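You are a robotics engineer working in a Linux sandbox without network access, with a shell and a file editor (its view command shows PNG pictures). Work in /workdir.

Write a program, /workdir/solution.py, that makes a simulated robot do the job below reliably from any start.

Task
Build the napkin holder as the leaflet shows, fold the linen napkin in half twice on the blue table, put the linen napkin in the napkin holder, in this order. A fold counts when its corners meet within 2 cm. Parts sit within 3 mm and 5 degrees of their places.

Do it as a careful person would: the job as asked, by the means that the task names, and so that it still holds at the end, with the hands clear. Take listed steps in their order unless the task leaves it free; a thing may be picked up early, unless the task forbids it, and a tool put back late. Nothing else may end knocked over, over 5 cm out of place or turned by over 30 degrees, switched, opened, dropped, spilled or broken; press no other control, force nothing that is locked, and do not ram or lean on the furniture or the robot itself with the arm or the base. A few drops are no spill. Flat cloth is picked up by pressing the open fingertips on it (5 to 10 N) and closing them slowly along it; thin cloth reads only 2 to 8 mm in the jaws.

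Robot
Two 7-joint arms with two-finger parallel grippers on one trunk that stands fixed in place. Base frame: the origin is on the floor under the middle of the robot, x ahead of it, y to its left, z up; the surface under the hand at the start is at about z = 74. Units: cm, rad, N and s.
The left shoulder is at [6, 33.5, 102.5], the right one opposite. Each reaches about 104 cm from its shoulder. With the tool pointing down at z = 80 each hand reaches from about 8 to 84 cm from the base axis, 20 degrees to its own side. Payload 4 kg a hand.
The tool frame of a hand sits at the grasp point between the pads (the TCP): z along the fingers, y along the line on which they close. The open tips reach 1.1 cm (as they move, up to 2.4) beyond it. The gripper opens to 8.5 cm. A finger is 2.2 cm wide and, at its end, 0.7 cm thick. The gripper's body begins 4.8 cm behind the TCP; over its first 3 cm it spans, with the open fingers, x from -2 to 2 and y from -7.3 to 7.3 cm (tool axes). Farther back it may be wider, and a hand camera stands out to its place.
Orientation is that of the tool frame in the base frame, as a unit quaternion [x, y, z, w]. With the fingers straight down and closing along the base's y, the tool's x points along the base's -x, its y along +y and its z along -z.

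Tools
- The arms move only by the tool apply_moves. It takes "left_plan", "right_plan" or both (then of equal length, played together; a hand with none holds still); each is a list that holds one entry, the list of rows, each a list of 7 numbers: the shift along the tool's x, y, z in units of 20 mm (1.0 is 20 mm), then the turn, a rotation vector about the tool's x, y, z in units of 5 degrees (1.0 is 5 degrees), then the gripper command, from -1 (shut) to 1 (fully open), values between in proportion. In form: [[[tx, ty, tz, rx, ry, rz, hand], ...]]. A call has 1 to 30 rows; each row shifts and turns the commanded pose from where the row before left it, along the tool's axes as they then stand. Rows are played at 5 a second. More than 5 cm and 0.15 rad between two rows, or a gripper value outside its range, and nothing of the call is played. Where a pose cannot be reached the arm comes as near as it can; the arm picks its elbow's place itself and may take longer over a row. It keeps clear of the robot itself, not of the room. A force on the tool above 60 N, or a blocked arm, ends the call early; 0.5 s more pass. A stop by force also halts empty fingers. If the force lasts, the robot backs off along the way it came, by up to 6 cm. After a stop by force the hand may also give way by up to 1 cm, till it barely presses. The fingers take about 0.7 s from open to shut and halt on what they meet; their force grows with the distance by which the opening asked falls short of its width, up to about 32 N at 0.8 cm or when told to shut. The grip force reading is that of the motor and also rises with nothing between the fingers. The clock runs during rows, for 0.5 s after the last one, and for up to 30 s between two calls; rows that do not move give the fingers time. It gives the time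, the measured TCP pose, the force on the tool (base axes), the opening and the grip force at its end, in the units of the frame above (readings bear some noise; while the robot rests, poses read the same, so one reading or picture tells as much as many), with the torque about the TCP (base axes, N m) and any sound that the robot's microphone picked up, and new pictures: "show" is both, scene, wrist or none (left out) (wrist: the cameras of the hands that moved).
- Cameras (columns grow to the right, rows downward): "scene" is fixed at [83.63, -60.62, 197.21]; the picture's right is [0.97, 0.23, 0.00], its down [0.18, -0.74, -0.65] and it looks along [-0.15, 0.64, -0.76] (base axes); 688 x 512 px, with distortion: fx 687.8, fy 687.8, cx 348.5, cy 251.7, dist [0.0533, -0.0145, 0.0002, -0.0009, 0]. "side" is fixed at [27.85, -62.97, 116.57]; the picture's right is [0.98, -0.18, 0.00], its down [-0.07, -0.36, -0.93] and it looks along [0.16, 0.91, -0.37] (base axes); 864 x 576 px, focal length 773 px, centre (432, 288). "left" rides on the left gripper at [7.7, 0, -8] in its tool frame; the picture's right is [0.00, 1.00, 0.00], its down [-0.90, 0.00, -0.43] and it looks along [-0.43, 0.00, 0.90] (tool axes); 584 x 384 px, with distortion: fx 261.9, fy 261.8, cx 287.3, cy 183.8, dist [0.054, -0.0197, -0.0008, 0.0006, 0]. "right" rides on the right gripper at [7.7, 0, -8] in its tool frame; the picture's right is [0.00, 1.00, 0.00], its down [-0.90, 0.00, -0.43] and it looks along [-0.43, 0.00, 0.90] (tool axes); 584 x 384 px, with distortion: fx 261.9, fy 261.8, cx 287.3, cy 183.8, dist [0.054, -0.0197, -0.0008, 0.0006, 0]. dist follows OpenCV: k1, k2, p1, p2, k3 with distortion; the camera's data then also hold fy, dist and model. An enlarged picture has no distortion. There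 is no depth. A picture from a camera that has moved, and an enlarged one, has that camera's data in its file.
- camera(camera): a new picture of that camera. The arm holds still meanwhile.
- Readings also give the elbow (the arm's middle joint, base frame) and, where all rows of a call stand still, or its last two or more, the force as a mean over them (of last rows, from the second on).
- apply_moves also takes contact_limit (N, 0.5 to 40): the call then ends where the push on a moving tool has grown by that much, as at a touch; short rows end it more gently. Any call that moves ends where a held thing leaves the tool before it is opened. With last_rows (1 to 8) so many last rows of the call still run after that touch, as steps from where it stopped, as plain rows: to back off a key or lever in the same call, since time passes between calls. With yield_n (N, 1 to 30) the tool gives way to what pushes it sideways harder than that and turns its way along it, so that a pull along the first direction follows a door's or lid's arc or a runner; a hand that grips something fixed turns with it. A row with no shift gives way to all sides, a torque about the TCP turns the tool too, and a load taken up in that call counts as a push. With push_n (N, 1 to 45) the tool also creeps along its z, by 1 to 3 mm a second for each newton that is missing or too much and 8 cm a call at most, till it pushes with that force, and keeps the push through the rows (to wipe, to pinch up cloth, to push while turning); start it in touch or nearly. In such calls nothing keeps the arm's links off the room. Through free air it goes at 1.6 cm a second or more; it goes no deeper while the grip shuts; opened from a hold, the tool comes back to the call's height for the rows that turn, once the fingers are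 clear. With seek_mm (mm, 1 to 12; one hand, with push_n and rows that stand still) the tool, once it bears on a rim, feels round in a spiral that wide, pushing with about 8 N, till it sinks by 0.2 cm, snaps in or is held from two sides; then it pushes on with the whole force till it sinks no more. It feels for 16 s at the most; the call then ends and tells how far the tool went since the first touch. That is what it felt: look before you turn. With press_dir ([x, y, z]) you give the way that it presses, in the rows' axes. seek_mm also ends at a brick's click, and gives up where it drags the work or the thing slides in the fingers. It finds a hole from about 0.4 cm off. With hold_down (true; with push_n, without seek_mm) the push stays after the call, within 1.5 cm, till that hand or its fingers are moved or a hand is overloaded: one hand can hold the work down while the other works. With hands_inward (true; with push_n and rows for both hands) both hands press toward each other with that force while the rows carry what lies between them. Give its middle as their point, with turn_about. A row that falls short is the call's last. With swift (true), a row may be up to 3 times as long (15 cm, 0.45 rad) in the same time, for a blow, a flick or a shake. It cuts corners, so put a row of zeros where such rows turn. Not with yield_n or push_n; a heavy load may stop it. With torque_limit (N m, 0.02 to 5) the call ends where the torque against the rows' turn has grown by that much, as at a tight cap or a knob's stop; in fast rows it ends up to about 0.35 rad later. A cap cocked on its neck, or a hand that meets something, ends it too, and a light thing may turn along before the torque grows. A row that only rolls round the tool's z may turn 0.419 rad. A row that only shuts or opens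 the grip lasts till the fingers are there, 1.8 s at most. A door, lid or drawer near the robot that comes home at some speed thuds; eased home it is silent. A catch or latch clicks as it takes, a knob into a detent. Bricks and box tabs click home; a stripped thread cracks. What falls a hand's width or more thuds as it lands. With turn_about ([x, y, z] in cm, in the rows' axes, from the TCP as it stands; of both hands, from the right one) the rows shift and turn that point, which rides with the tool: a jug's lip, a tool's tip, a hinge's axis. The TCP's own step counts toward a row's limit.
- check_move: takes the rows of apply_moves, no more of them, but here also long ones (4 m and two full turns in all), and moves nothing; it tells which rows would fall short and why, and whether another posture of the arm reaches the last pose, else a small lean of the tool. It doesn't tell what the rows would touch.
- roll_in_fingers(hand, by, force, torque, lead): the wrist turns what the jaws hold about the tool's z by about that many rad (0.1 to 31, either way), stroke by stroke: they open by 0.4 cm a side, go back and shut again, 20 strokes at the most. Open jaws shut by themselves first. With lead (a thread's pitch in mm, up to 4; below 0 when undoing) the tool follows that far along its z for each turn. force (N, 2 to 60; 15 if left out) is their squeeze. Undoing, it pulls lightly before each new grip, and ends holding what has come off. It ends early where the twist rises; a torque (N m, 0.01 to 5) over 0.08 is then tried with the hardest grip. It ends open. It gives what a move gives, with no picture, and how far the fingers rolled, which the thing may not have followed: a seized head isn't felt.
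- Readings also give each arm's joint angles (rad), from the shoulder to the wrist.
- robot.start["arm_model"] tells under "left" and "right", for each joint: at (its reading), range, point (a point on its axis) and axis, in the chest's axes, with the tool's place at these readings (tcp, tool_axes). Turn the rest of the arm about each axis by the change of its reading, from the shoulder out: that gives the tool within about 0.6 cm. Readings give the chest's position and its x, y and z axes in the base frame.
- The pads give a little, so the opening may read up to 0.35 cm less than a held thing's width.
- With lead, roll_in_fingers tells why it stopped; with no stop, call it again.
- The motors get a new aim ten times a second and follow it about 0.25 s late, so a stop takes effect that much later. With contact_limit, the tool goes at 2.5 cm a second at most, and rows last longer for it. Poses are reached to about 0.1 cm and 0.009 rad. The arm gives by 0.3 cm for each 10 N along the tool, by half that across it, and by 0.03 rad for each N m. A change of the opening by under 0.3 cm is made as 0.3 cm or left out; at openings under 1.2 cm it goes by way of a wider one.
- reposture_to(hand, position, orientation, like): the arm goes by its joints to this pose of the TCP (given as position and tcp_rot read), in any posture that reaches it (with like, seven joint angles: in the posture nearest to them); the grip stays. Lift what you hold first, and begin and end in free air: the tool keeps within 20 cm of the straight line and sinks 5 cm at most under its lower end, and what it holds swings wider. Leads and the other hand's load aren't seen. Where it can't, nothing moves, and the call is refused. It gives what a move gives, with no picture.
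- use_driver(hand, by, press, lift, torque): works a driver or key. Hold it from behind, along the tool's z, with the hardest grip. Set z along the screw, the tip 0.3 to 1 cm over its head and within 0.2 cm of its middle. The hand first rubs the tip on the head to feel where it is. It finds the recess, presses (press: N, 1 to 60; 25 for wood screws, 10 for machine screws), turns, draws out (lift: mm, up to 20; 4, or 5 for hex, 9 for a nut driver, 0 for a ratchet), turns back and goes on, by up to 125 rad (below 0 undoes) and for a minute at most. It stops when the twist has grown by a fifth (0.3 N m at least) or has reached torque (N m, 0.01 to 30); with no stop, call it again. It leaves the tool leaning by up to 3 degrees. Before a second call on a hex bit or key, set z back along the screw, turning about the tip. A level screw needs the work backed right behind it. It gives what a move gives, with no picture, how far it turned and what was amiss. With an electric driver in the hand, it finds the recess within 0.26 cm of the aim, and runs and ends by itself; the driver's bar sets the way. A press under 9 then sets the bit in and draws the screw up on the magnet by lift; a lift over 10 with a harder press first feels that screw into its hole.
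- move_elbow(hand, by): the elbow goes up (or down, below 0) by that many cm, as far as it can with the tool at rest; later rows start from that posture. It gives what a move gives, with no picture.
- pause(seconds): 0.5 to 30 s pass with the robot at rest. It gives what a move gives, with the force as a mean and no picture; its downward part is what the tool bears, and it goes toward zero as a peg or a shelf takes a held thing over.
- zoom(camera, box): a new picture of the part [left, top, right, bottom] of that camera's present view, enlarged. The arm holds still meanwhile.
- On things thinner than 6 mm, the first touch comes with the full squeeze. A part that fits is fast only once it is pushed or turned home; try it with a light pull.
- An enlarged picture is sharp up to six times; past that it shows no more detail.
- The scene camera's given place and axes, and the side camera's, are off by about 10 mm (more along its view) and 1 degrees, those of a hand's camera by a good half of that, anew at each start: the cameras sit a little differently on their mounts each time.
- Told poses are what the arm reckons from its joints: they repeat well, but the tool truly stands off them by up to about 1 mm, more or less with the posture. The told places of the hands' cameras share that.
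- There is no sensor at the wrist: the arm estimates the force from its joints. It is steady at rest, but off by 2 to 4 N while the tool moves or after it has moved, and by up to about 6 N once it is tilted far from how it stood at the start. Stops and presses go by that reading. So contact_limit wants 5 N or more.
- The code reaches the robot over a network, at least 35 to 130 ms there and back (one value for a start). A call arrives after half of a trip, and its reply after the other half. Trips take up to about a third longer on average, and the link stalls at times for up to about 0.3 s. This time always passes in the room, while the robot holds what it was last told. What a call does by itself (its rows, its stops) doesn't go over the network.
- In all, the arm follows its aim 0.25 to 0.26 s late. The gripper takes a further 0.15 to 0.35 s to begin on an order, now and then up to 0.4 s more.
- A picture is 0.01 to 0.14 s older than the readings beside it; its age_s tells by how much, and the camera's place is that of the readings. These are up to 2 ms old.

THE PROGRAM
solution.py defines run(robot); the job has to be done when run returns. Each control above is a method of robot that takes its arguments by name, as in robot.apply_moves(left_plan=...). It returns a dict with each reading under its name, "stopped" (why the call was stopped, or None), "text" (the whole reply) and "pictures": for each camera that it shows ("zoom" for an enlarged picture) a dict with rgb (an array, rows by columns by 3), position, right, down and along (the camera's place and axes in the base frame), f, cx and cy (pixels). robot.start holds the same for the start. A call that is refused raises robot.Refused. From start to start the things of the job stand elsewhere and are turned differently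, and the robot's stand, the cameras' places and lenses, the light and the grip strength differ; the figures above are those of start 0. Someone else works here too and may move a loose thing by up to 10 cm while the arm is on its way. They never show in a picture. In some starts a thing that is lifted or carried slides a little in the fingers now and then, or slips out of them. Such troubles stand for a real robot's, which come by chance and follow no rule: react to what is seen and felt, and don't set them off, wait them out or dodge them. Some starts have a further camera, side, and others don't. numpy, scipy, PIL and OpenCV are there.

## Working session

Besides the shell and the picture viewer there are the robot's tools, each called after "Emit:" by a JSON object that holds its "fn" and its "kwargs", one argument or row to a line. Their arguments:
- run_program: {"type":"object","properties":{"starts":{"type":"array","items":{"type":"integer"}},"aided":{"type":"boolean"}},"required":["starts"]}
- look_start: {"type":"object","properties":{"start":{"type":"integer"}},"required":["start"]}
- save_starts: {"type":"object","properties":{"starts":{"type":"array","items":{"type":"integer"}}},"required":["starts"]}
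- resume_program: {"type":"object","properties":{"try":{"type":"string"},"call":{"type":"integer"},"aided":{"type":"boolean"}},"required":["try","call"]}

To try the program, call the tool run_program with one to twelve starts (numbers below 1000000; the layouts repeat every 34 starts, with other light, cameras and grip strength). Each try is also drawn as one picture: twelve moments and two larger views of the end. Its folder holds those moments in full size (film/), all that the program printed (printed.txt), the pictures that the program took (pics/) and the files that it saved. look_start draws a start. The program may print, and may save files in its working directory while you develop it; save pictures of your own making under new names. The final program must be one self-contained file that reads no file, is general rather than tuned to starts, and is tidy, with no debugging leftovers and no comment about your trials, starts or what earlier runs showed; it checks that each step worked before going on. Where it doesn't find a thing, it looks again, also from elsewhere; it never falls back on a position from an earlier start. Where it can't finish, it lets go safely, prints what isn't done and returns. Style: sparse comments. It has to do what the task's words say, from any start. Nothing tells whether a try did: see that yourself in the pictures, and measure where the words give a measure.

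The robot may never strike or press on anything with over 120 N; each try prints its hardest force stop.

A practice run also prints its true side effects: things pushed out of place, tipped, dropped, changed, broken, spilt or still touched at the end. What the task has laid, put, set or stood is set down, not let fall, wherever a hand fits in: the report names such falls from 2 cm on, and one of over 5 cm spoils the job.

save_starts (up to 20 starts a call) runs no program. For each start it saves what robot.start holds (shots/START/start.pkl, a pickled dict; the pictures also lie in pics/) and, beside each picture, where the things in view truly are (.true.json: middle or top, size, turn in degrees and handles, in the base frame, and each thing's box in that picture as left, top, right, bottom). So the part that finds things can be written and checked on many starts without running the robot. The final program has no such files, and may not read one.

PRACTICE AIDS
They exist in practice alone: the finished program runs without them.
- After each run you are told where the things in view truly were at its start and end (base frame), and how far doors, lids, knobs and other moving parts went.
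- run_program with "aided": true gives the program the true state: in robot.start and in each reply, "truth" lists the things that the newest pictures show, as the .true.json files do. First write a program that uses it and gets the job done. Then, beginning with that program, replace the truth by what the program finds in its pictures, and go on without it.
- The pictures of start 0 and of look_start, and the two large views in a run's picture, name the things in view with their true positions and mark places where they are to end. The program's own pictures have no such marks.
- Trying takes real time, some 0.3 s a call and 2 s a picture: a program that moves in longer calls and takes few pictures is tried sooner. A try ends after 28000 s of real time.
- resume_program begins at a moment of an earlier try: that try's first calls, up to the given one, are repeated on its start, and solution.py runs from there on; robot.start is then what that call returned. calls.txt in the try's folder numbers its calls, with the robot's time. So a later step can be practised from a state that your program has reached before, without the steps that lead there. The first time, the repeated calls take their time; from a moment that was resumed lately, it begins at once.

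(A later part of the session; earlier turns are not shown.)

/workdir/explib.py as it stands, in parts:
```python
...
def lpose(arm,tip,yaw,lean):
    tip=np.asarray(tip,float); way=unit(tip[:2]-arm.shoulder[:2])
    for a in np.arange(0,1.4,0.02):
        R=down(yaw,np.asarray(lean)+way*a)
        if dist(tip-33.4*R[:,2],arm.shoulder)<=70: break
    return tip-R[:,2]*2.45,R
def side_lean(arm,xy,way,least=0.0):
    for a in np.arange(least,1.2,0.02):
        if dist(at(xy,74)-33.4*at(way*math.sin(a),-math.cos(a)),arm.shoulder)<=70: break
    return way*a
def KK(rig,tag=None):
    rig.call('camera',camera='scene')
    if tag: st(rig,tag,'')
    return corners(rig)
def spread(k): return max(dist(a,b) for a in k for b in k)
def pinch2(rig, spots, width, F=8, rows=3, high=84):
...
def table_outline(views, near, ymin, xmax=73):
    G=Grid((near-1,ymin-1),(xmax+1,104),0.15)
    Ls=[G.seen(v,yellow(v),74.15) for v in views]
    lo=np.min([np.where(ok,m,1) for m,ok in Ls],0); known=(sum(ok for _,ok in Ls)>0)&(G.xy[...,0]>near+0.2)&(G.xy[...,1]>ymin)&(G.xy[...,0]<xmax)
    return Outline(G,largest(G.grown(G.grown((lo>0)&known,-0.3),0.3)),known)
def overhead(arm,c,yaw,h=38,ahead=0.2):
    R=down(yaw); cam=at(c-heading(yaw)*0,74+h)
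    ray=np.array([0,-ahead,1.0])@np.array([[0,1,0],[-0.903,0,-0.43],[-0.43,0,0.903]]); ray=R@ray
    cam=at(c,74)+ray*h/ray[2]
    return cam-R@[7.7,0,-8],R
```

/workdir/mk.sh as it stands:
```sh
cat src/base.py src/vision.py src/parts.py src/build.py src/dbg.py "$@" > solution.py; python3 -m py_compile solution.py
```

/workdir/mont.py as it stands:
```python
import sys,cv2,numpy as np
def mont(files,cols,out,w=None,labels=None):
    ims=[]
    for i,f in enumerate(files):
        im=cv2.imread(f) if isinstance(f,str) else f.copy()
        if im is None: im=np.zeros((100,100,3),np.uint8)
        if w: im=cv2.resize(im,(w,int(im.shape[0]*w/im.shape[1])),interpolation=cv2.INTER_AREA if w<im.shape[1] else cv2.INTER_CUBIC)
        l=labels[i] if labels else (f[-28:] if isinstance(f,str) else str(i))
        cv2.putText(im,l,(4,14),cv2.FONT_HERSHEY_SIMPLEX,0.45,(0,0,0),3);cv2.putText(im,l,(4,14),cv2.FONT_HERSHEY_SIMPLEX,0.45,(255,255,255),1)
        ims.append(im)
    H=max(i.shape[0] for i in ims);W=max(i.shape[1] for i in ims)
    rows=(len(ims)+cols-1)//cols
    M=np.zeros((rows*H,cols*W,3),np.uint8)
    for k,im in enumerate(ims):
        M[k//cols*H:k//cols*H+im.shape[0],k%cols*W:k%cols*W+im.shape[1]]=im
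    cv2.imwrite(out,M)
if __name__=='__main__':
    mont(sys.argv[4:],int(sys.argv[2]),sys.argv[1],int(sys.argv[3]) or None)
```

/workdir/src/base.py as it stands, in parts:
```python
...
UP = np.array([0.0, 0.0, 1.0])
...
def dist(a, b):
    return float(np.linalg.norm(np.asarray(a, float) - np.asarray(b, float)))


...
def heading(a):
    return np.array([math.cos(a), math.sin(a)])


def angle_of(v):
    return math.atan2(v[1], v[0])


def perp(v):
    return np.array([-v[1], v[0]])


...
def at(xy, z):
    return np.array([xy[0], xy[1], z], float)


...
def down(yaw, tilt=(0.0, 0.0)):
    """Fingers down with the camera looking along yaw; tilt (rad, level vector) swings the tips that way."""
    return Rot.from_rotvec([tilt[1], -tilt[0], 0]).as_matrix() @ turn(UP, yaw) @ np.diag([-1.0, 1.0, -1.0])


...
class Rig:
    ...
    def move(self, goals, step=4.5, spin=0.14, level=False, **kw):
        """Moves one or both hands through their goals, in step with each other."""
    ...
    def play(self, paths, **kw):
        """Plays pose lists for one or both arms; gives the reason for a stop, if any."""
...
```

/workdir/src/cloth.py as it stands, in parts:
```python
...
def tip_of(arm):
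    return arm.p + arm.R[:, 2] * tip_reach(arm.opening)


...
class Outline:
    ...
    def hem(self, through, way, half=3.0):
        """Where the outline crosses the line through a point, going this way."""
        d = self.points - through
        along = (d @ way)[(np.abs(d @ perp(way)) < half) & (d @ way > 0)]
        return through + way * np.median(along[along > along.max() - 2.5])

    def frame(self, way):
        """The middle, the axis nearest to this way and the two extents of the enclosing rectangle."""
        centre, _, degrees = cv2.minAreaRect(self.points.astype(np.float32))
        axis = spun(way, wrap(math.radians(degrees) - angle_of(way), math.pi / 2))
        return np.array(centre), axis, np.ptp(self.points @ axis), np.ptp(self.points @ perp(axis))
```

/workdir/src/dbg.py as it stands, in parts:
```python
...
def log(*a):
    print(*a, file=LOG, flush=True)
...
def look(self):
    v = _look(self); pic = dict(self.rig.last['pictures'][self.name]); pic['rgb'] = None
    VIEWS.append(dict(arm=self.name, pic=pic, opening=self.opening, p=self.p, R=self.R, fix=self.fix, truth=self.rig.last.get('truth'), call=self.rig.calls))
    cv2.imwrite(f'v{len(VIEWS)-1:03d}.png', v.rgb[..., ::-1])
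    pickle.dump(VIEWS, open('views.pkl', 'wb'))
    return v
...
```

View /workdir/v/a.jpg

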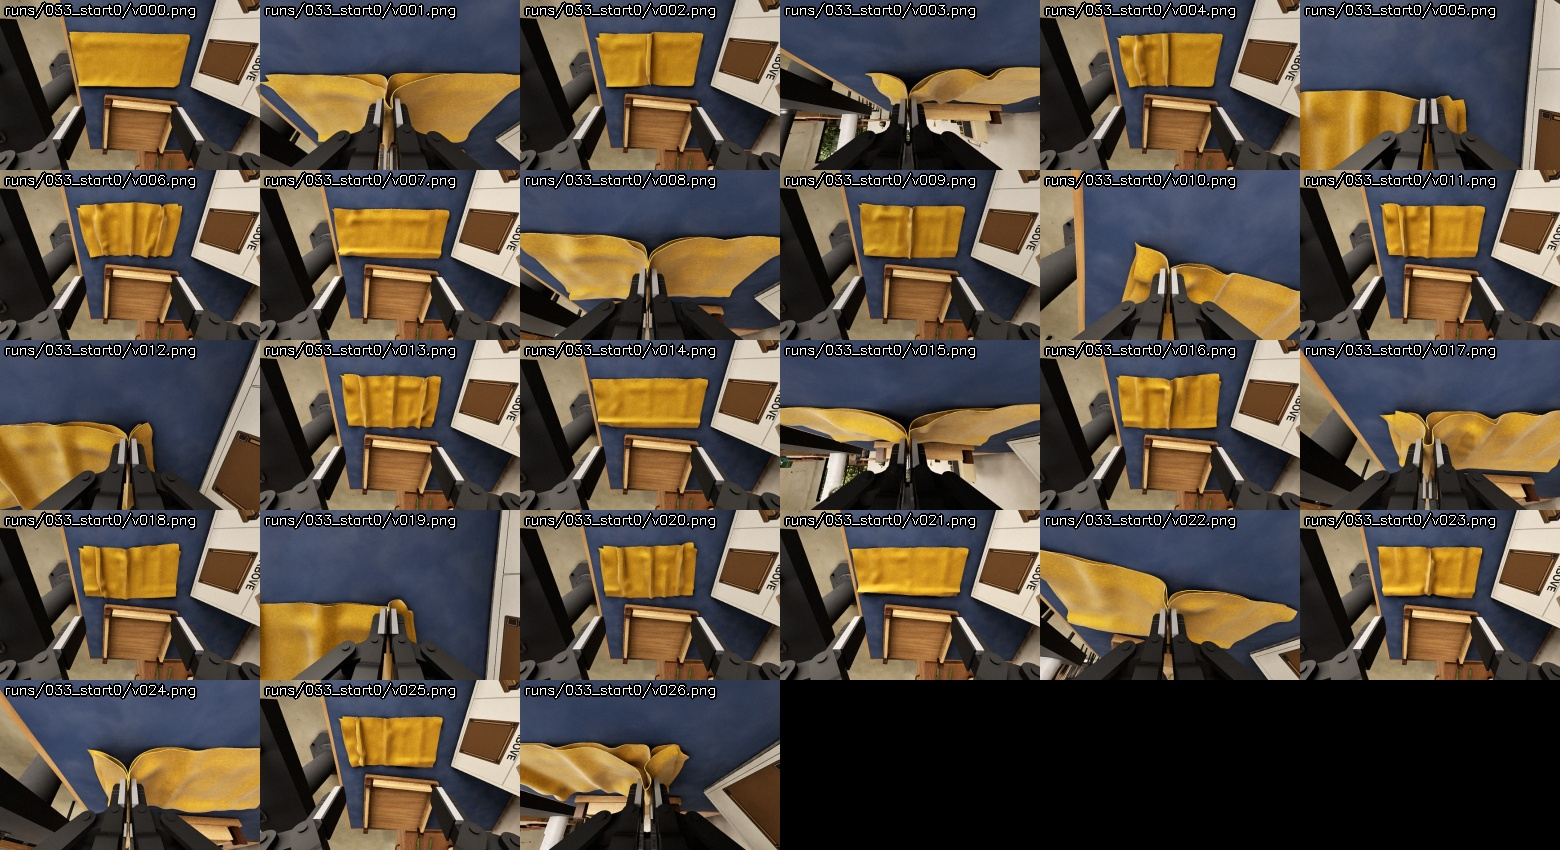

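```bash
cd /workdir && cat > exp.py <<'E'
def run(robot):
    rig = Rig(robot); L = rig.left; Rt = rig.right
    L.fix=np.array([0.056,-0.153,-0.112,0.0028,-0.0055,-0.0047])
    near=34.5; L.width=Rt.width=2
    K=lambda t=None: KK(rig,t)
    def run_(ws,step): rig.move({L:[w[0] for w in ws],Rt:[w[1] for w in ws]},step=step)
    def see(c):
        L.width=8.5
        rig.move({L:[(at(L.p,max(L.p[2],86)),None),overhead(L,c,-H,36)],Rt:[(at(Rt.p,max(Rt.p[2],86)),None),((38,-4,92),down(-H,(0,0.2)))]})
        return table_outline([L.look()],near,22.5)
    o=see(np.array([53,35.])); M,n,length,width=o.frame(np.array([1.0,0])); u=perp(n)
    hl,hr=o.hem(M,u,2),o.hem(M,-u,2); log(M,n,length,width,hl,hr)
    pinch2(rig,{Rt:(hr+u*1.3,angle_of(n)-H,side_lean(Rt,hr,u,0.3)),L:(hl-u*1.3,angle_of(n)-H,(0,0))},5.6,8,4,86)
    K('pinched'); L.look(); log('calls',rig.calls)
    if not 0.05<L.opening<0.9: return
    Ln=dist(tip_of(L),tip_of(Rt))+0.1; log(Ln); r=tip_of(Rt)[:2]; a0=angle_of(u)
    def hold(c,a,h,back,sr=0.3,sl=0.0):
        u=heading(a); d=-perp(u)
        return lpose(L,at(np.array(c)+u*Ln,74+h),a-2*H,-d*back-u*sl), lpose(Rt,at(c,74+h),a-2*H,-d*back+u*sr)
    y1=28
    run_([hold(r,a0,8,0),hold(r,a0,19,0)],2.5); K('lifted')
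    run_([hold((near-4,y1),H,19,0),hold((near-3,y1),H,8,0),hold((near+8,y1),H,5,0.1),hold((near+20,y1),H,1.3,0.2)],2.5); K('laid'); L.look(); Rt.look(); log('calls',rig.calls)
    d=np.array([1.0,0,0])
    rig.play({a:[(a.p+d*s,a.R,w) for s,w in ((0,0.8),(0,1.6),(0.2,2.4),(0.5,3),(0.8,3))] for a in (L,Rt)}); L.look()
    rig.move({a:[(a.p+d*1+UP*2,None),(a.p+d*1+UP*8,None)] for a in (L,Rt)},step=1.5); k=K('up'); L.look(); Rt.look(); log('spread',spread(k),'calls',rig.calls)
    o=see(np.array([47,37.])); M,n,length,width=o.frame(np.array([1.0,0])); u=perp(n); log(M,n,length,width,'calls',rig.calls)
    a,b=o.hem(M-u*6.5,n,1),o.hem(M+u*6.5,n,1); a,b=o.hem(a-n*3,-u,1)+n*3,o.hem(b-n*3,u,1)+n*3; log(a,b)
    pinch2(rig,{Rt:(a+u*1.2-n*1.6,angle_of(n)-H,side_lean(Rt,a,u,0.3)),L:(b-u*1.4-n*1.6,angle_of(n)-H,(0,0))},4.6,8,4,86)
    k=K('pinched'); L.look(); Rt.look(); log('spread',spread(k),'calls',rig.calls)
    Ln=dist(tip_of(L),tip_of(Rt))+0.1; log(Ln); r=tip_of(Rt)[:2]
    run_([hold(r-n*3,H,8,0),hold(r-n*8,H,25,0)],2.5); k=K('lifted'); L.look(); log('spread',spread(k),L.opening,Rt.opening,'calls',rig.calls)
    c=np.array([56.6,6.3]); a=H-math.radians(6); u=heading(a); n=-perp(u); c0=c-u*Ln/2
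    run_([hold(c0-n*18,a,25,0),hold(c0-n*17,a,13,0),hold(c0-n*4,a,9,0.1),hold(c0+n*4,a,6,0.2),hold(c0+n*7.5,a,3.2,0.2)],2.5); k=K('in'); L.look(); Rt.look(); log('spread',spread(k),'calls',rig.calls)
    rig.play({a:[(a.p,a.R,w) for w in (0.8,1.6,2.4,2.8,2.8)] for a in (L,Rt)})
    rig.move({a:[(a.p+UP*14,None)] for a in (L,Rt)},step=1.5); k=K('end'); L.look(); Rt.look(); log('spread',spread(k),'calls',rig.calls)
E
sh mk.sh src/cloth.py explib.py exp.py
```

```text
(no output)
```

Emit:
{"fn": "resume_program", "kwargs": {
  "try": "028_start0",
  "call": 244,
  "aided": true
}}

```text
start 0: the program ran to its end; ended at 455 s after 9 calls; force stops 0; side effects: linen napkin is still touched; picture: runs/034_start0/film.png
truly, at the start (base frame, cm): napkin holder middle [56.6, 6.3, 74.9], turned -6.0 degrees; corner post middle [38.2, 51.1, 76.4], turned 84.0 degrees; corner post middle [47.1, 35.6, 76.4], turned -125.0 degrees; corner post middle [53.5, 60.1, 76.4], turned 125.0 degrees; corner post middle [42.2, 47.5, 76.4], turned -111.0 degrees; side slat middle [56.8, 28.4, 75.8], turned -163.0 degrees; side slat middle [47.7, 41.4, 75.8], turned 179.0 degrees; side slat middle [65.4, 47.4, 75.8], turned -89.0 degrees; linen napkin middle [57.0, 71.2, 76.2], its own corners [[57.9, 68.5, 74.6], [64.5, 63.5, 74.9], [65.4, 71.6, 77.6], [42.3, 77.5, 74.2]], 24% lying open; blue table top [68.5, 49.0, 74.0], turned 180.0 degrees; napkin holder top [56.6, 6.3, 75.8], turned -6.0 degrees
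truly, at the end (base frame, cm): napkin holder middle [56.6, 6.3, 74.9], turned -6.0 degrees; corner post middle [43.2, -4.6, 77.0], turned 84.0 degrees; corner post middle [70.1, 17.1, 77.0], turned 174.0 degrees; corner post middle [67.5, -7.2, 77.0], turned 84.0 degrees; corner post middle [45.8, 19.7, 77.0], turned -96.0 degrees; side slat middle [68.7, 4.9, 76.7], turned -96.0 degrees; side slat middle [58.0, 18.4, 76.7], turned 174.0 degrees; side slat middle [44.5, 7.5, 76.7], turned -96.0 degrees; linen napkin middle [53.2, 34.3, 74.3], its own corners [[68.9, 42.1, 74.1], [38.1, 43.0, 74.5], [37.2, 42.1, 74.4], [68.8, 42.3, 74.1]], 44% lying open; blue table top [68.5, 49.0, 74.0], turned 180.0 degrees; napkin holder top [56.6, 6.3, 75.8], turned -6.0 degrees; leaflet middle [85.2, 46.1, 87.3], turned -91.0 degrees
```

```bash
cd /workdir; cat runs/034_start0/log.txt | sed 's/pinch2.*\] w /w /' | cut -c1-200; python3 mont.py v/a.jpg 4 390 runs/034_start0/v0*.png
```

```text
[53.2  33.77] [ 1.   -0.02] 36.40901040814457 18.59982592987453 [53.37 42.97] [53.03 24.53]
  w [0.27, 1.07] [13.8, 28.5] 454.3
[454s c8 v0] pinched nap=[[68.9, 42.1, 74.1], [38.1, 43.0, 74.5], [37.2, 42.1, 74.4], [68.8, 42.3, 74.1]] open=0.44 top=76.8
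calls 9
```

View /workdir/v/a.jpg

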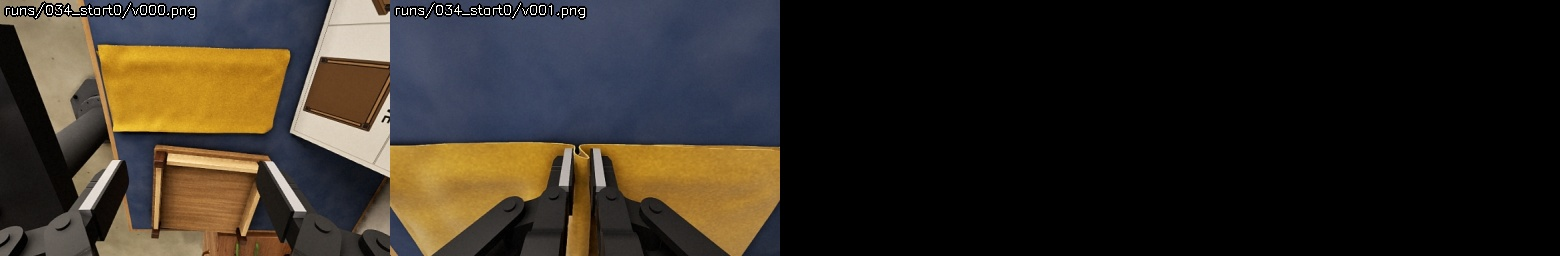

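```bash
cd /workdir; ls; wc -l src/*.py explib.py exp.py; cat src/base.py
```

```text
__pycache__
exp.py
explib.py
last.py
lib.py
mk.sh
mont.py
pics
runs
shots
solution.py
src
start0
t1.py
t2.py
t3.py
t4.py
t5.py
tl.py
v
  191 src/base.py
  284 src/build.py
   57 src/cloth.py
   58 src/dbg.py
  217 src/parts.py
  106 src/vision.py
   79 explib.py
   35 exp.py
 1027 total
import math
import time

import cv2
import numpy as np
from scipy import ndimage, optimize
from scipy.spatial.transform import Rotation as Rot

UP = np.array([0.0, 0.0, 1.0])


class Trouble(Exception):
    pass


def unit(v):
    v = np.asarray(v, float)
    return v / (np.linalg.norm(v) + 1e-12)


def dist(a, b):
    return float(np.linalg.norm(np.asarray(a, float) - np.asarray(b, float)))


def wrap(a, period=2 * math.pi):
    return (a + period / 2) % period - period / 2


def heading(a):
    return np.array([math.cos(a), math.sin(a)])


def angle_of(v):
    return math.atan2(v[1], v[0])


def perp(v):
    return np.array([-v[1], v[0]])


def spun(v, a):
    return np.asarray(v) * math.cos(a) + perp(v) * math.sin(a)


def at(xy, z):
    return np.array([xy[0], xy[1], z], float)


def turn(axis, a):
    return Rot.from_rotvec(unit(axis) * a).as_matrix()


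def rotvec(R):
    return Rot.from_matrix(R).as_rotvec()


def down(yaw, tilt=(0.0, 0.0)):
    """Fingers down with the camera looking along yaw; tilt (rad, level vector) swings the tips that way."""
    return Rot.from_rotvec([tilt[1], -tilt[0], 0]).as_matrix() @ turn(UP, yaw) @ np.diag([-1.0, 1.0, -1.0])


def split(R):
    """The yaw and tilt of tool axes."""
    tilt = unit(R[:2, 2]) * math.acos(np.clip(-R[2, 2], -1, 1))
    return angle_of(-(down(0, tilt) @ np.diag([-1.0, 1.0, -1.0])).T @ R[:, 0]), tilt


def tip_reach(width):
    """How far the fingertips stand beyond the TCP at this opening."""
    return math.sqrt(5.715 ** 2 - (width / 2 - 0.49) ** 2) - 3.25


class Leg:
    def __init__(self, p, shift, yaw, change, tilt, bend, level):
        self.p, self.shift, self.yaw, self.change, self.tilt, self.bend, self.level = p, shift, yaw, change, tilt, bend, level
        self.length, self.angle = np.linalg.norm(shift), abs(change) + np.linalg.norm(bend)

    def pose(self, t):
        lean = self.tilt + self.bend * t
        if self.level:
            lean = (1 - t) * spun(self.tilt, self.change * t) + t * spun(self.tilt + self.bend, self.change * (t - 1))
        return self.p + self.shift * t, down(self.yaw + self.change * t, lean)


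class Arm:
    def __init__(self, rig, name):
        self.rig, self.name = rig, name
        self.width = 8.5
        self.shoulder = np.array([6.0, 33.5 if name == "left" else -33.5, 102.5])
        self.roll_sign = -1 if name == "left" else 1
        self.fix = np.zeros(6)

    def read(self, key):
        return self.rig.last[f"{self.name}_{key}"]

    p = property(lambda self: np.array(self.read("position"), float))
    R = property(lambda self: Rot.from_quat(self.read("tcp_rot")).as_matrix())
    q = property(lambda self: np.array(self.read("joint angles"), float))
    force = property(lambda self: np.array(self.read("ft_force"), float))
    opening = property(lambda self: float(self.read("gripper_width")))

    def rows(self, poses):
        p, R, out = self.p, self.R, []
        for pn, Rn, w in poses:
            out.append([*map(float, R.T @ (pn - p) / 2), *map(float, rotvec(R.T @ Rn) / math.radians(5)),
                        float(np.clip(w / 4.25 - 1, -1, 1))])
            p, R = pn, Rn
        return out

    def bearing(self, p):
        return angle_of(np.asarray(p)[:2] - self.shoulder[:2])

    def wrist_room(self, p, R):
        """How far the wrist's roll stays from its stop, which lies where the camera faces the shoulder."""
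        return abs(wrap(split(R)[0] - self.bearing(p)))

    def stretch(self, p, R):
        """How far the wrist would stand beyond its reach."""
        return dist(p - 31 * R[:, 2], self.shoulder) - 71

    def look(self):
        return View(self.rig.call("camera", camera=self.name)["pictures"][self.name], self.fix, self.opening)

    def unwound(self, p, R):
        return self.bearing(p) + (split(R)[0] - self.bearing(p)) % (2 * math.pi) - 2 * math.pi

    def legs(self, goals, level=False):
        """Straight legs through the goals, rolling the way the wrist can; level keeps a held thing level."""
        p, R, out = self.p, self.R, []
        yaw, tilt = split(R)
        mid = self.bearing(p) - math.pi + self.q[6] * self.roll_sign
        yaw = mid + wrap(yaw - mid)
        for pn, Rn in goals:
            pn, Rn = (p if pn is None else np.asarray(pn, float)), (R if Rn is None else Rn)
            change, bend = self.unwound(pn, Rn) - yaw, split(Rn)[1] - tilt
            if abs(wrap(change)) < 0.05 and dist(p, pn) < 12:
                change = wrap(change)
            out.append(Leg(p, pn - p, yaw, change, tilt, bend, level))
            p, R, yaw, tilt = pn, Rn, yaw + change, tilt + bend
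        return out

    def go(self, p=None, R=None, width=None, step=4.5, spin=0.14, **kw):
        if width is not None:
            self.width = width
        return self.via([(p, R)], step, spin, **kw)

    def via(self, goals, step=4.5, spin=0.14, level=False, **kw):
        return self.rig.move({self: goals}, step, spin, level, **kw)

    def push(self, force, rows=4, **kw):
        return self.rig.play({self: [(self.p, self.R, self.width)] * rows}, push_n=force, press_dir=[*map(float, -self.R[2])], **kw)

    def grip(self, width, rows=1, **kw):
        widths = np.linspace(self.width, width, rows + 1)[1:]
        return self.rig.play({self: [(self.p, self.R, w) for w in widths]}, **kw)


class Rig:
    def __init__(self, robot):
        self.robot = robot
        self.last = dict(robot.start)
        self.left, self.right = Arm(self, "left"), Arm(self, "right")

    def call(self, name, **kw):
        reply = getattr(self.robot, name)(**kw)
        self.last.update(reply)
        return reply

    def move(self, goals, step=4.5, spin=0.14, level=False, **kw):
        """Moves one or both hands through their goals, in step with each other."""
        paths = {arm: [] for arm in goals}
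        for k, legs in enumerate(zip(*(arm.legs(g, level) for arm, g in goals.items()))):
            if k == 0 or any(leg.length > 0.2 or leg.angle > 0.002 for leg in legs):
                n = max(1, math.ceil(max(max(leg.length / step, leg.angle / spin) for leg in legs)))
                for arm, leg in zip(goals, legs):
                    paths[arm] += [(*leg.pose(t), arm.width) for t in np.arange(1, n + 1) / n]
        return self.play(paths, **kw)

    def play(self, paths, **kw):
        """Plays pose lists for one or both arms; gives the reason for a stop, if any."""
        n = max(map(len, paths.values()))
        paths = {a: ps + [ps[-1]] * (n - len(ps)) for a, ps in paths.items()}
        size = math.ceil(n / math.ceil(n / 30))
        for k in range(0, n, size):
            plans = {f"{a.name}_plan": [a.rows(ps[k:k + size])] for a, ps in paths.items()}
            reply = self.call("apply_moves", **plans, **kw)
            for a, ps in paths.items():
                a.width = ps[k:k + size][-1][2]
            if reply["stopped"]:
                return reply["stopped"]
        return None
```

```bash
cd /workdir; cat src/vision.py src/cloth.py src/dbg.py
```

```text
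TABLE = 74.0
BASE, SLAT, POST = np.array([27.8, 27.8, 1.8]), np.array([21.2, 1.2, 3.6]), np.array([2.0, 2.0, 4.8])
BASE_TOP, SOCKET, CHAMFER = TABLE + 1.8, 12.2, 0.1


class View:
    """One picture with its camera; fix is the camera's mounting error (shift, turn) in its own axes."""

    def __init__(self, pic, fix=None, opening=None):
        self.rgb = np.asarray(pic["rgb"])
        self.told = np.array(pic["position"], float), Rot.from_matrix(np.array([pic[k] for k in ("right", "down", "along")], float).T).as_matrix()
        self.K = np.array([[pic["f"], 0, pic["cx"] - 0.5], [0, pic.get("fy", pic["f"]), pic["cy"] - 0.5], [0, 0, 1]])
        self.lens = np.array(pic.get("dist", np.zeros(5)), float)
        self.mount(np.zeros(6) if fix is None else fix)
        img = cv2.GaussianBlur(self.rgb.astype(np.float32), (0, 0), 0.7)
        r, g, b = cv2.split(img)
        self.light = r + g + b
        self.shade = np.sqrt(self.light)
        self.tint = r - b
        self.warm = (r - b) / (r + b + 12)
        self.colour = np.sqrt(img)
        # Sun bleaches the blue top to white, so bright pixels must be truly warm to count as a thing.
        self.thing = np.clip((self.warm - np.interp(self.light, (420, 660), (-0.08, 0.015))) / np.interp(self.light, (420, 700), (0.06, 0.02)), -1, 1).astype(np.float32)
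        self.free = np.ones(r.shape, np.float32)
        if opening is not None:
            self.hide_hand(opening)

    def mount(self, fix):
        self.pos = self.told[0] + self.told[1] @ fix[:3]
        self.axes = self.told[1] @ Rot.from_rotvec(fix[3:]).as_matrix()

    def pixels(self, X):
        z = np.maximum(X[..., 2], 1e-3)
        x, y = np.clip(X[..., 0] / z, -1.5, 1.5), np.clip(X[..., 1] / z, -1.5, 1.5)
        k1, k2, p1, p2, k3 = self.lens
        s = x * x + y * y
        radial = 1 + s * (k1 + s * (k2 + s * k3))
        u = x * radial + 2 * p1 * x * y + p2 * (s + 2 * x * x)
        v = y * radial + p1 * (s + 2 * y * y) + 2 * p2 * x * y
        return np.stack([u * self.K[0, 0] + self.K[0, 2], v * self.K[1, 1] + self.K[1, 2]], -1)

    def project(self, P):
        return self.pixels((np.asarray(P, float) - self.pos) @ self.axes)

    def rays(self, uv):
        n = cv2.undistortPoints(np.asarray(uv, float).reshape(-1, 1, 2), self.K, self.lens).reshape(-1, 2)
        return np.c_[n, np.ones(len(n))] @ self.axes.T

    def ground(self, uv, z):
        d = self.rays(uv)
        return self.pos + d * ((z - self.pos[2]) / np.minimum(d[:, 2], -1e-3))[:, None]

    def hide_hand(self, opening):
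        """Masks the fingers and their links, which the hand's own camera always sees."""
        to_camera = np.array([[0, 1, 0], [-0.903, 0, -0.43], [-0.43, 0, 0.903]])
        y, tip = opening / 2, tip_reach(opening)
        for side in (1, -1):
            for box in ([(1.3, y - 0.25, tip + 0.3), (1.3, y + 1.0, tip + 0.3), (1.4, y - 0.3, tip - 4), (1.4, y + 1.5, tip - 4)],
                        [(1.7, y - 0.1, tip - 3.4), (1.7, y + 2.0, tip - 3.2), (2.2, y + 3.6, tip - 4.6), (2.2, 8.0, -7.0), (2.2, 0.3, -7.5)]):
                pts = np.array([(s * a, side * b, c) for a, b, c in box for s in (1, -1)])
                uv = self.project(self.told[0] + (pts - [7.7, 0, -8]) @ to_camera.T @ self.told[1].T)
                cv2.fillConvexPoly(self.free, cv2.convexHull(uv.astype(np.int32)), 0)
        self.free = cv2.erode(self.free, np.ones((13, 13), np.uint8))

    def covers(self, box, uv, margin=3):
        hull = cv2.convexHull(self.project(box.corners()).astype(np.float32))
        return np.array([cv2.pointPolygonTest(hull, (float(u), float(v)), True) > -margin for u, v in uv])

    def sample(self, image, uv, outside=0.0):
        uv = np.asarray(uv, np.float32)
        grid = uv if uv.ndim == 3 else uv.reshape(-1, 1, 2)
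        out = cv2.remap(image, grid[..., 0], grid[..., 1], cv2.INTER_LINEAR, borderValue=outside)
        return out.reshape(uv.shape[:-1] + image.shape[2:])


class Grid:
    """A level map of the table: rows run along x, columns along y."""

    def __init__(self, lo, hi, cell):
        self.lo, self.cell = np.array(lo, float), cell
        self.xy = np.stack(np.meshgrid(np.arange(lo[0], hi[0], cell), np.arange(lo[1], hi[1], cell), indexing="ij"), -1)

    def seen(self, view, image, z):
        """The image laid on the plane z, and where the view covers it."""
        uv = view.project(np.dstack([self.xy, np.full(self.xy.shape[:2], z)]))
        return view.sample(image, uv), view.sample(view.free, uv) > 0.99

    def index(self, xy):
        return (np.asarray(xy, float)[..., :2] - self.lo) / self.cell

    def value(self, image, xy, outside=0.0):
        ij = np.moveaxis(self.index(xy), -1, 0)
        return ndimage.map_coordinates(image.astype(np.float32), ij.reshape(2, -1), order=1, cval=outside).reshape(ij.shape[1:])

    def fill(self, polygon, grow=0.0):
        mask = np.zeros(self.xy.shape[:2], np.uint8)
        cv2.fillPoly(mask, [np.round(self.index(polygon)[:, ::-1] * 16).astype(np.int32)], 1, shift=4)
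        return self.grown(mask > 0, grow) if grow else mask > 0

    def depth(self, mask):
        return cv2.distanceTransform(mask.astype(np.uint8), cv2.DIST_L2, 5) * self.cell

    def grown(self, mask, by):
        return self.depth(~mask) <= by if by > 0 else self.depth(mask) > -by


SIDE = 35.6


def lean_for(arm, tip, least=0.0):
    """The smallest outward lean with which the fingertips reach this point."""
    way = unit(np.asarray(tip)[:2] - arm.shoulder[:2])
    for a in np.arange(least, 1.5, 0.02):
        if dist(tip - 33.4 * at(way * math.sin(a), -math.cos(a)), arm.shoulder) <= 70:
            break
    return way * a


def tip_pose(arm, tip, yaw, least=0.0):
    tip = np.asarray(tip, float)
    R = down(yaw, lean_for(arm, tip, least))
    return tip - R[:, 2] * tip_reach(0), R


def tip_of(arm):
    return arm.p + arm.R[:, 2] * tip_reach(arm.opening)


def yellow(view):
    return np.clip((view.warm - np.interp(view.light, (480, 700), (0.3, 0.03))) / 0.05, -1, 1).astype(np.float32)


class Outline:
    """The napkin's outline on a level plane, anticlockwise in steps of STEP."""
    STEP = 0.2

    def __init__(self, grid, mask, known):
        contours, _ = cv2.findContours(mask.astype(np.uint8), cv2.RETR_EXTERNAL, cv2.CHAIN_APPROX_NONE)
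        line = max(contours, key=cv2.contourArea)[:, 0, ::-1] * grid.cell + grid.lo
        line = ndimage.gaussian_filter1d(line, 1.0, axis=0, mode="wrap")
        self.area = cv2.contourArea(line.astype(np.float32), True)
        line = np.vstack([line, line[:1]])[::1 if self.area > 0 else -1]
        run = np.r_[0, np.cumsum(np.linalg.norm(np.diff(line, axis=0), axis=1))]
        self.points = np.stack([np.interp(np.arange(0, run[-1], self.STEP), run, c) for c in line.T], 1)
        self.area, self.grid, self.mask = abs(self.area), grid, mask
        self.seen = grid.value(grid.grown(~known, 0.45), self.points, 1) < 0.5

    def farthest(self, way):
        return self.points[np.argmax(self.points @ way)]

    def hem(self, through, way, half=3.0):
        """Where the outline crosses the line through a point, going this way."""
        d = self.points - through
        along = (d @ way)[(np.abs(d @ perp(way)) < half) & (d @ way > 0)]
        return through + way * np.median(along[along > along.max() - 2.5])

    def frame(self, way):
        """The middle, the axis nearest to this way and the two extents of the enclosing rectangle."""
        centre, _, degrees = cv2.minAreaRect(self.points.astype(np.float32))
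        axis = spun(way, wrap(math.radians(degrees) - angle_of(way), math.pi / 2))
        return np.array(centre), axis, np.ptp(self.points @ axis), np.ptp(self.points @ perp(axis))

import pickle
T0 = time.time()
NAP = False
LOG = open('log.txt', 'w')
VIEWS = []
np.set_printoptions(precision=2, suppress=True, linewidth=200)
def log(*a):
    print(*a, file=LOG, flush=True)
def truth(rig, name):
    return [t for t in rig.last.get('truth', []) if t['name'] == name and 'centre' in t]
def nap(rig):
    t = truth(rig, 'linen napkin')
    return t[0] if t else None
def st(rig, tag, arms='L'):
    o = f"[{rig.last['t']:.0f}s c{rig.calls} v{len(VIEWS)-1}] {tag}"
    for a in (rig.left, rig.right):
        if a.name[0].upper() in arms:
            o += f" {a.name[0].upper()} p={a.p} F={a.force} w={a.opening} gf={a.read('grip_force')}"
    n = nap(rig)
    if n and NAP: o += f" nap={n['own_corners']} open={n['lies_open']} top={n['top_z']}"
    log(o)
Rig.calls = 0
_call = Rig.call
def call(self, name, **kw):
    r = _call(self, name, **kw); self.calls += 1
    if 'short' in r['text'] or 'reach' in r['text']: log('   TEXT', ' | '.join(l for l in r['text'].split('\n') if 'short' in l or 'reach' in l)[:300])
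    if r.get('stopped') and ('force on the tool changed' not in r['stopped'] or 'contact_limit' not in kw): log('   STOP', r['stopped'][:200])
    if 'seek_mm' in kw: log('   SEEK', r['text'][:260].replace('\n', ' '))
    return r
Rig.call = call
_look = Arm.look
def look(self):
    v = _look(self); pic = dict(self.rig.last['pictures'][self.name]); pic['rgb'] = None
    VIEWS.append(dict(arm=self.name, pic=pic, opening=self.opening, p=self.p, R=self.R, fix=self.fix, truth=self.rig.last.get('truth'), call=self.rig.calls))
    cv2.imwrite(f'v{len(VIEWS)-1:03d}.png', v.rgb[..., ::-1])
    pickle.dump(VIEWS, open('views.pkl', 'wb'))
    return v
Arm.look = look
def err(rig, box):
    name, per = {21.2: ('side slat', 180), 2.0: ('corner post', 90), 27.8: ('napkin holder', 90)}[box.size[0]]
    T = truth(rig, name)
    if not T: return f'at {box.centre}'
    t = min(T, key=lambda t: dist(t['centre'], box.centre))
    return f"err {box.centre - t['centre']} {wrap(math.degrees(box.yaw) - t['yaw'], per):.0f} tilt {t['tilt']}/{math.degrees(math.acos(min(1,abs(box.axes[2,2])))):.1f}"
def dbg(tag, self, *a):
    rig = self.rig
    if tag == 'cal': st(rig, f'cal {a[0]:.2f} {a[1][:, :3].ravel()} {err(rig, self.base)}', '')
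    elif tag == 'parts': st(rig, 'parts ' + ' '.join(f'{b.size[0]}{b.centre}' for b in self.loose), '')
    elif tag in ('base', 'part'): st(rig, f'{tag} {a[1]:.2f} {err(rig, a[0])}', '')
    elif tag == 'grasp':
        h = self.held_box(); VIEWS[-1]['held'] = (self.held.size, self.held.centre, self.held.axes)
        st(rig, f'{tag} {a[1]:.2f} {err(rig, a[0])} moved {a[0].centre - h.centre} {np.degrees(rotvec(h.axes.T @ a[0].axes))}', '')
    elif tag == 'hover': st(rig, f'hover {self.held_box().centre - a[0].centre} lean {np.linalg.norm(split(self.arm.R)[1]):.2f}')
    elif tag == 'seek': st(rig, f'seek {self.held_box().centre - a[0].centre}')
    elif tag == 'press': st(rig, f'press {a[1]:.2f}')
    elif tag == 'lifted': st(rig, tag)
    else: st(rig, tag + ' ' + ' '.join(map(str, a)), '')
```

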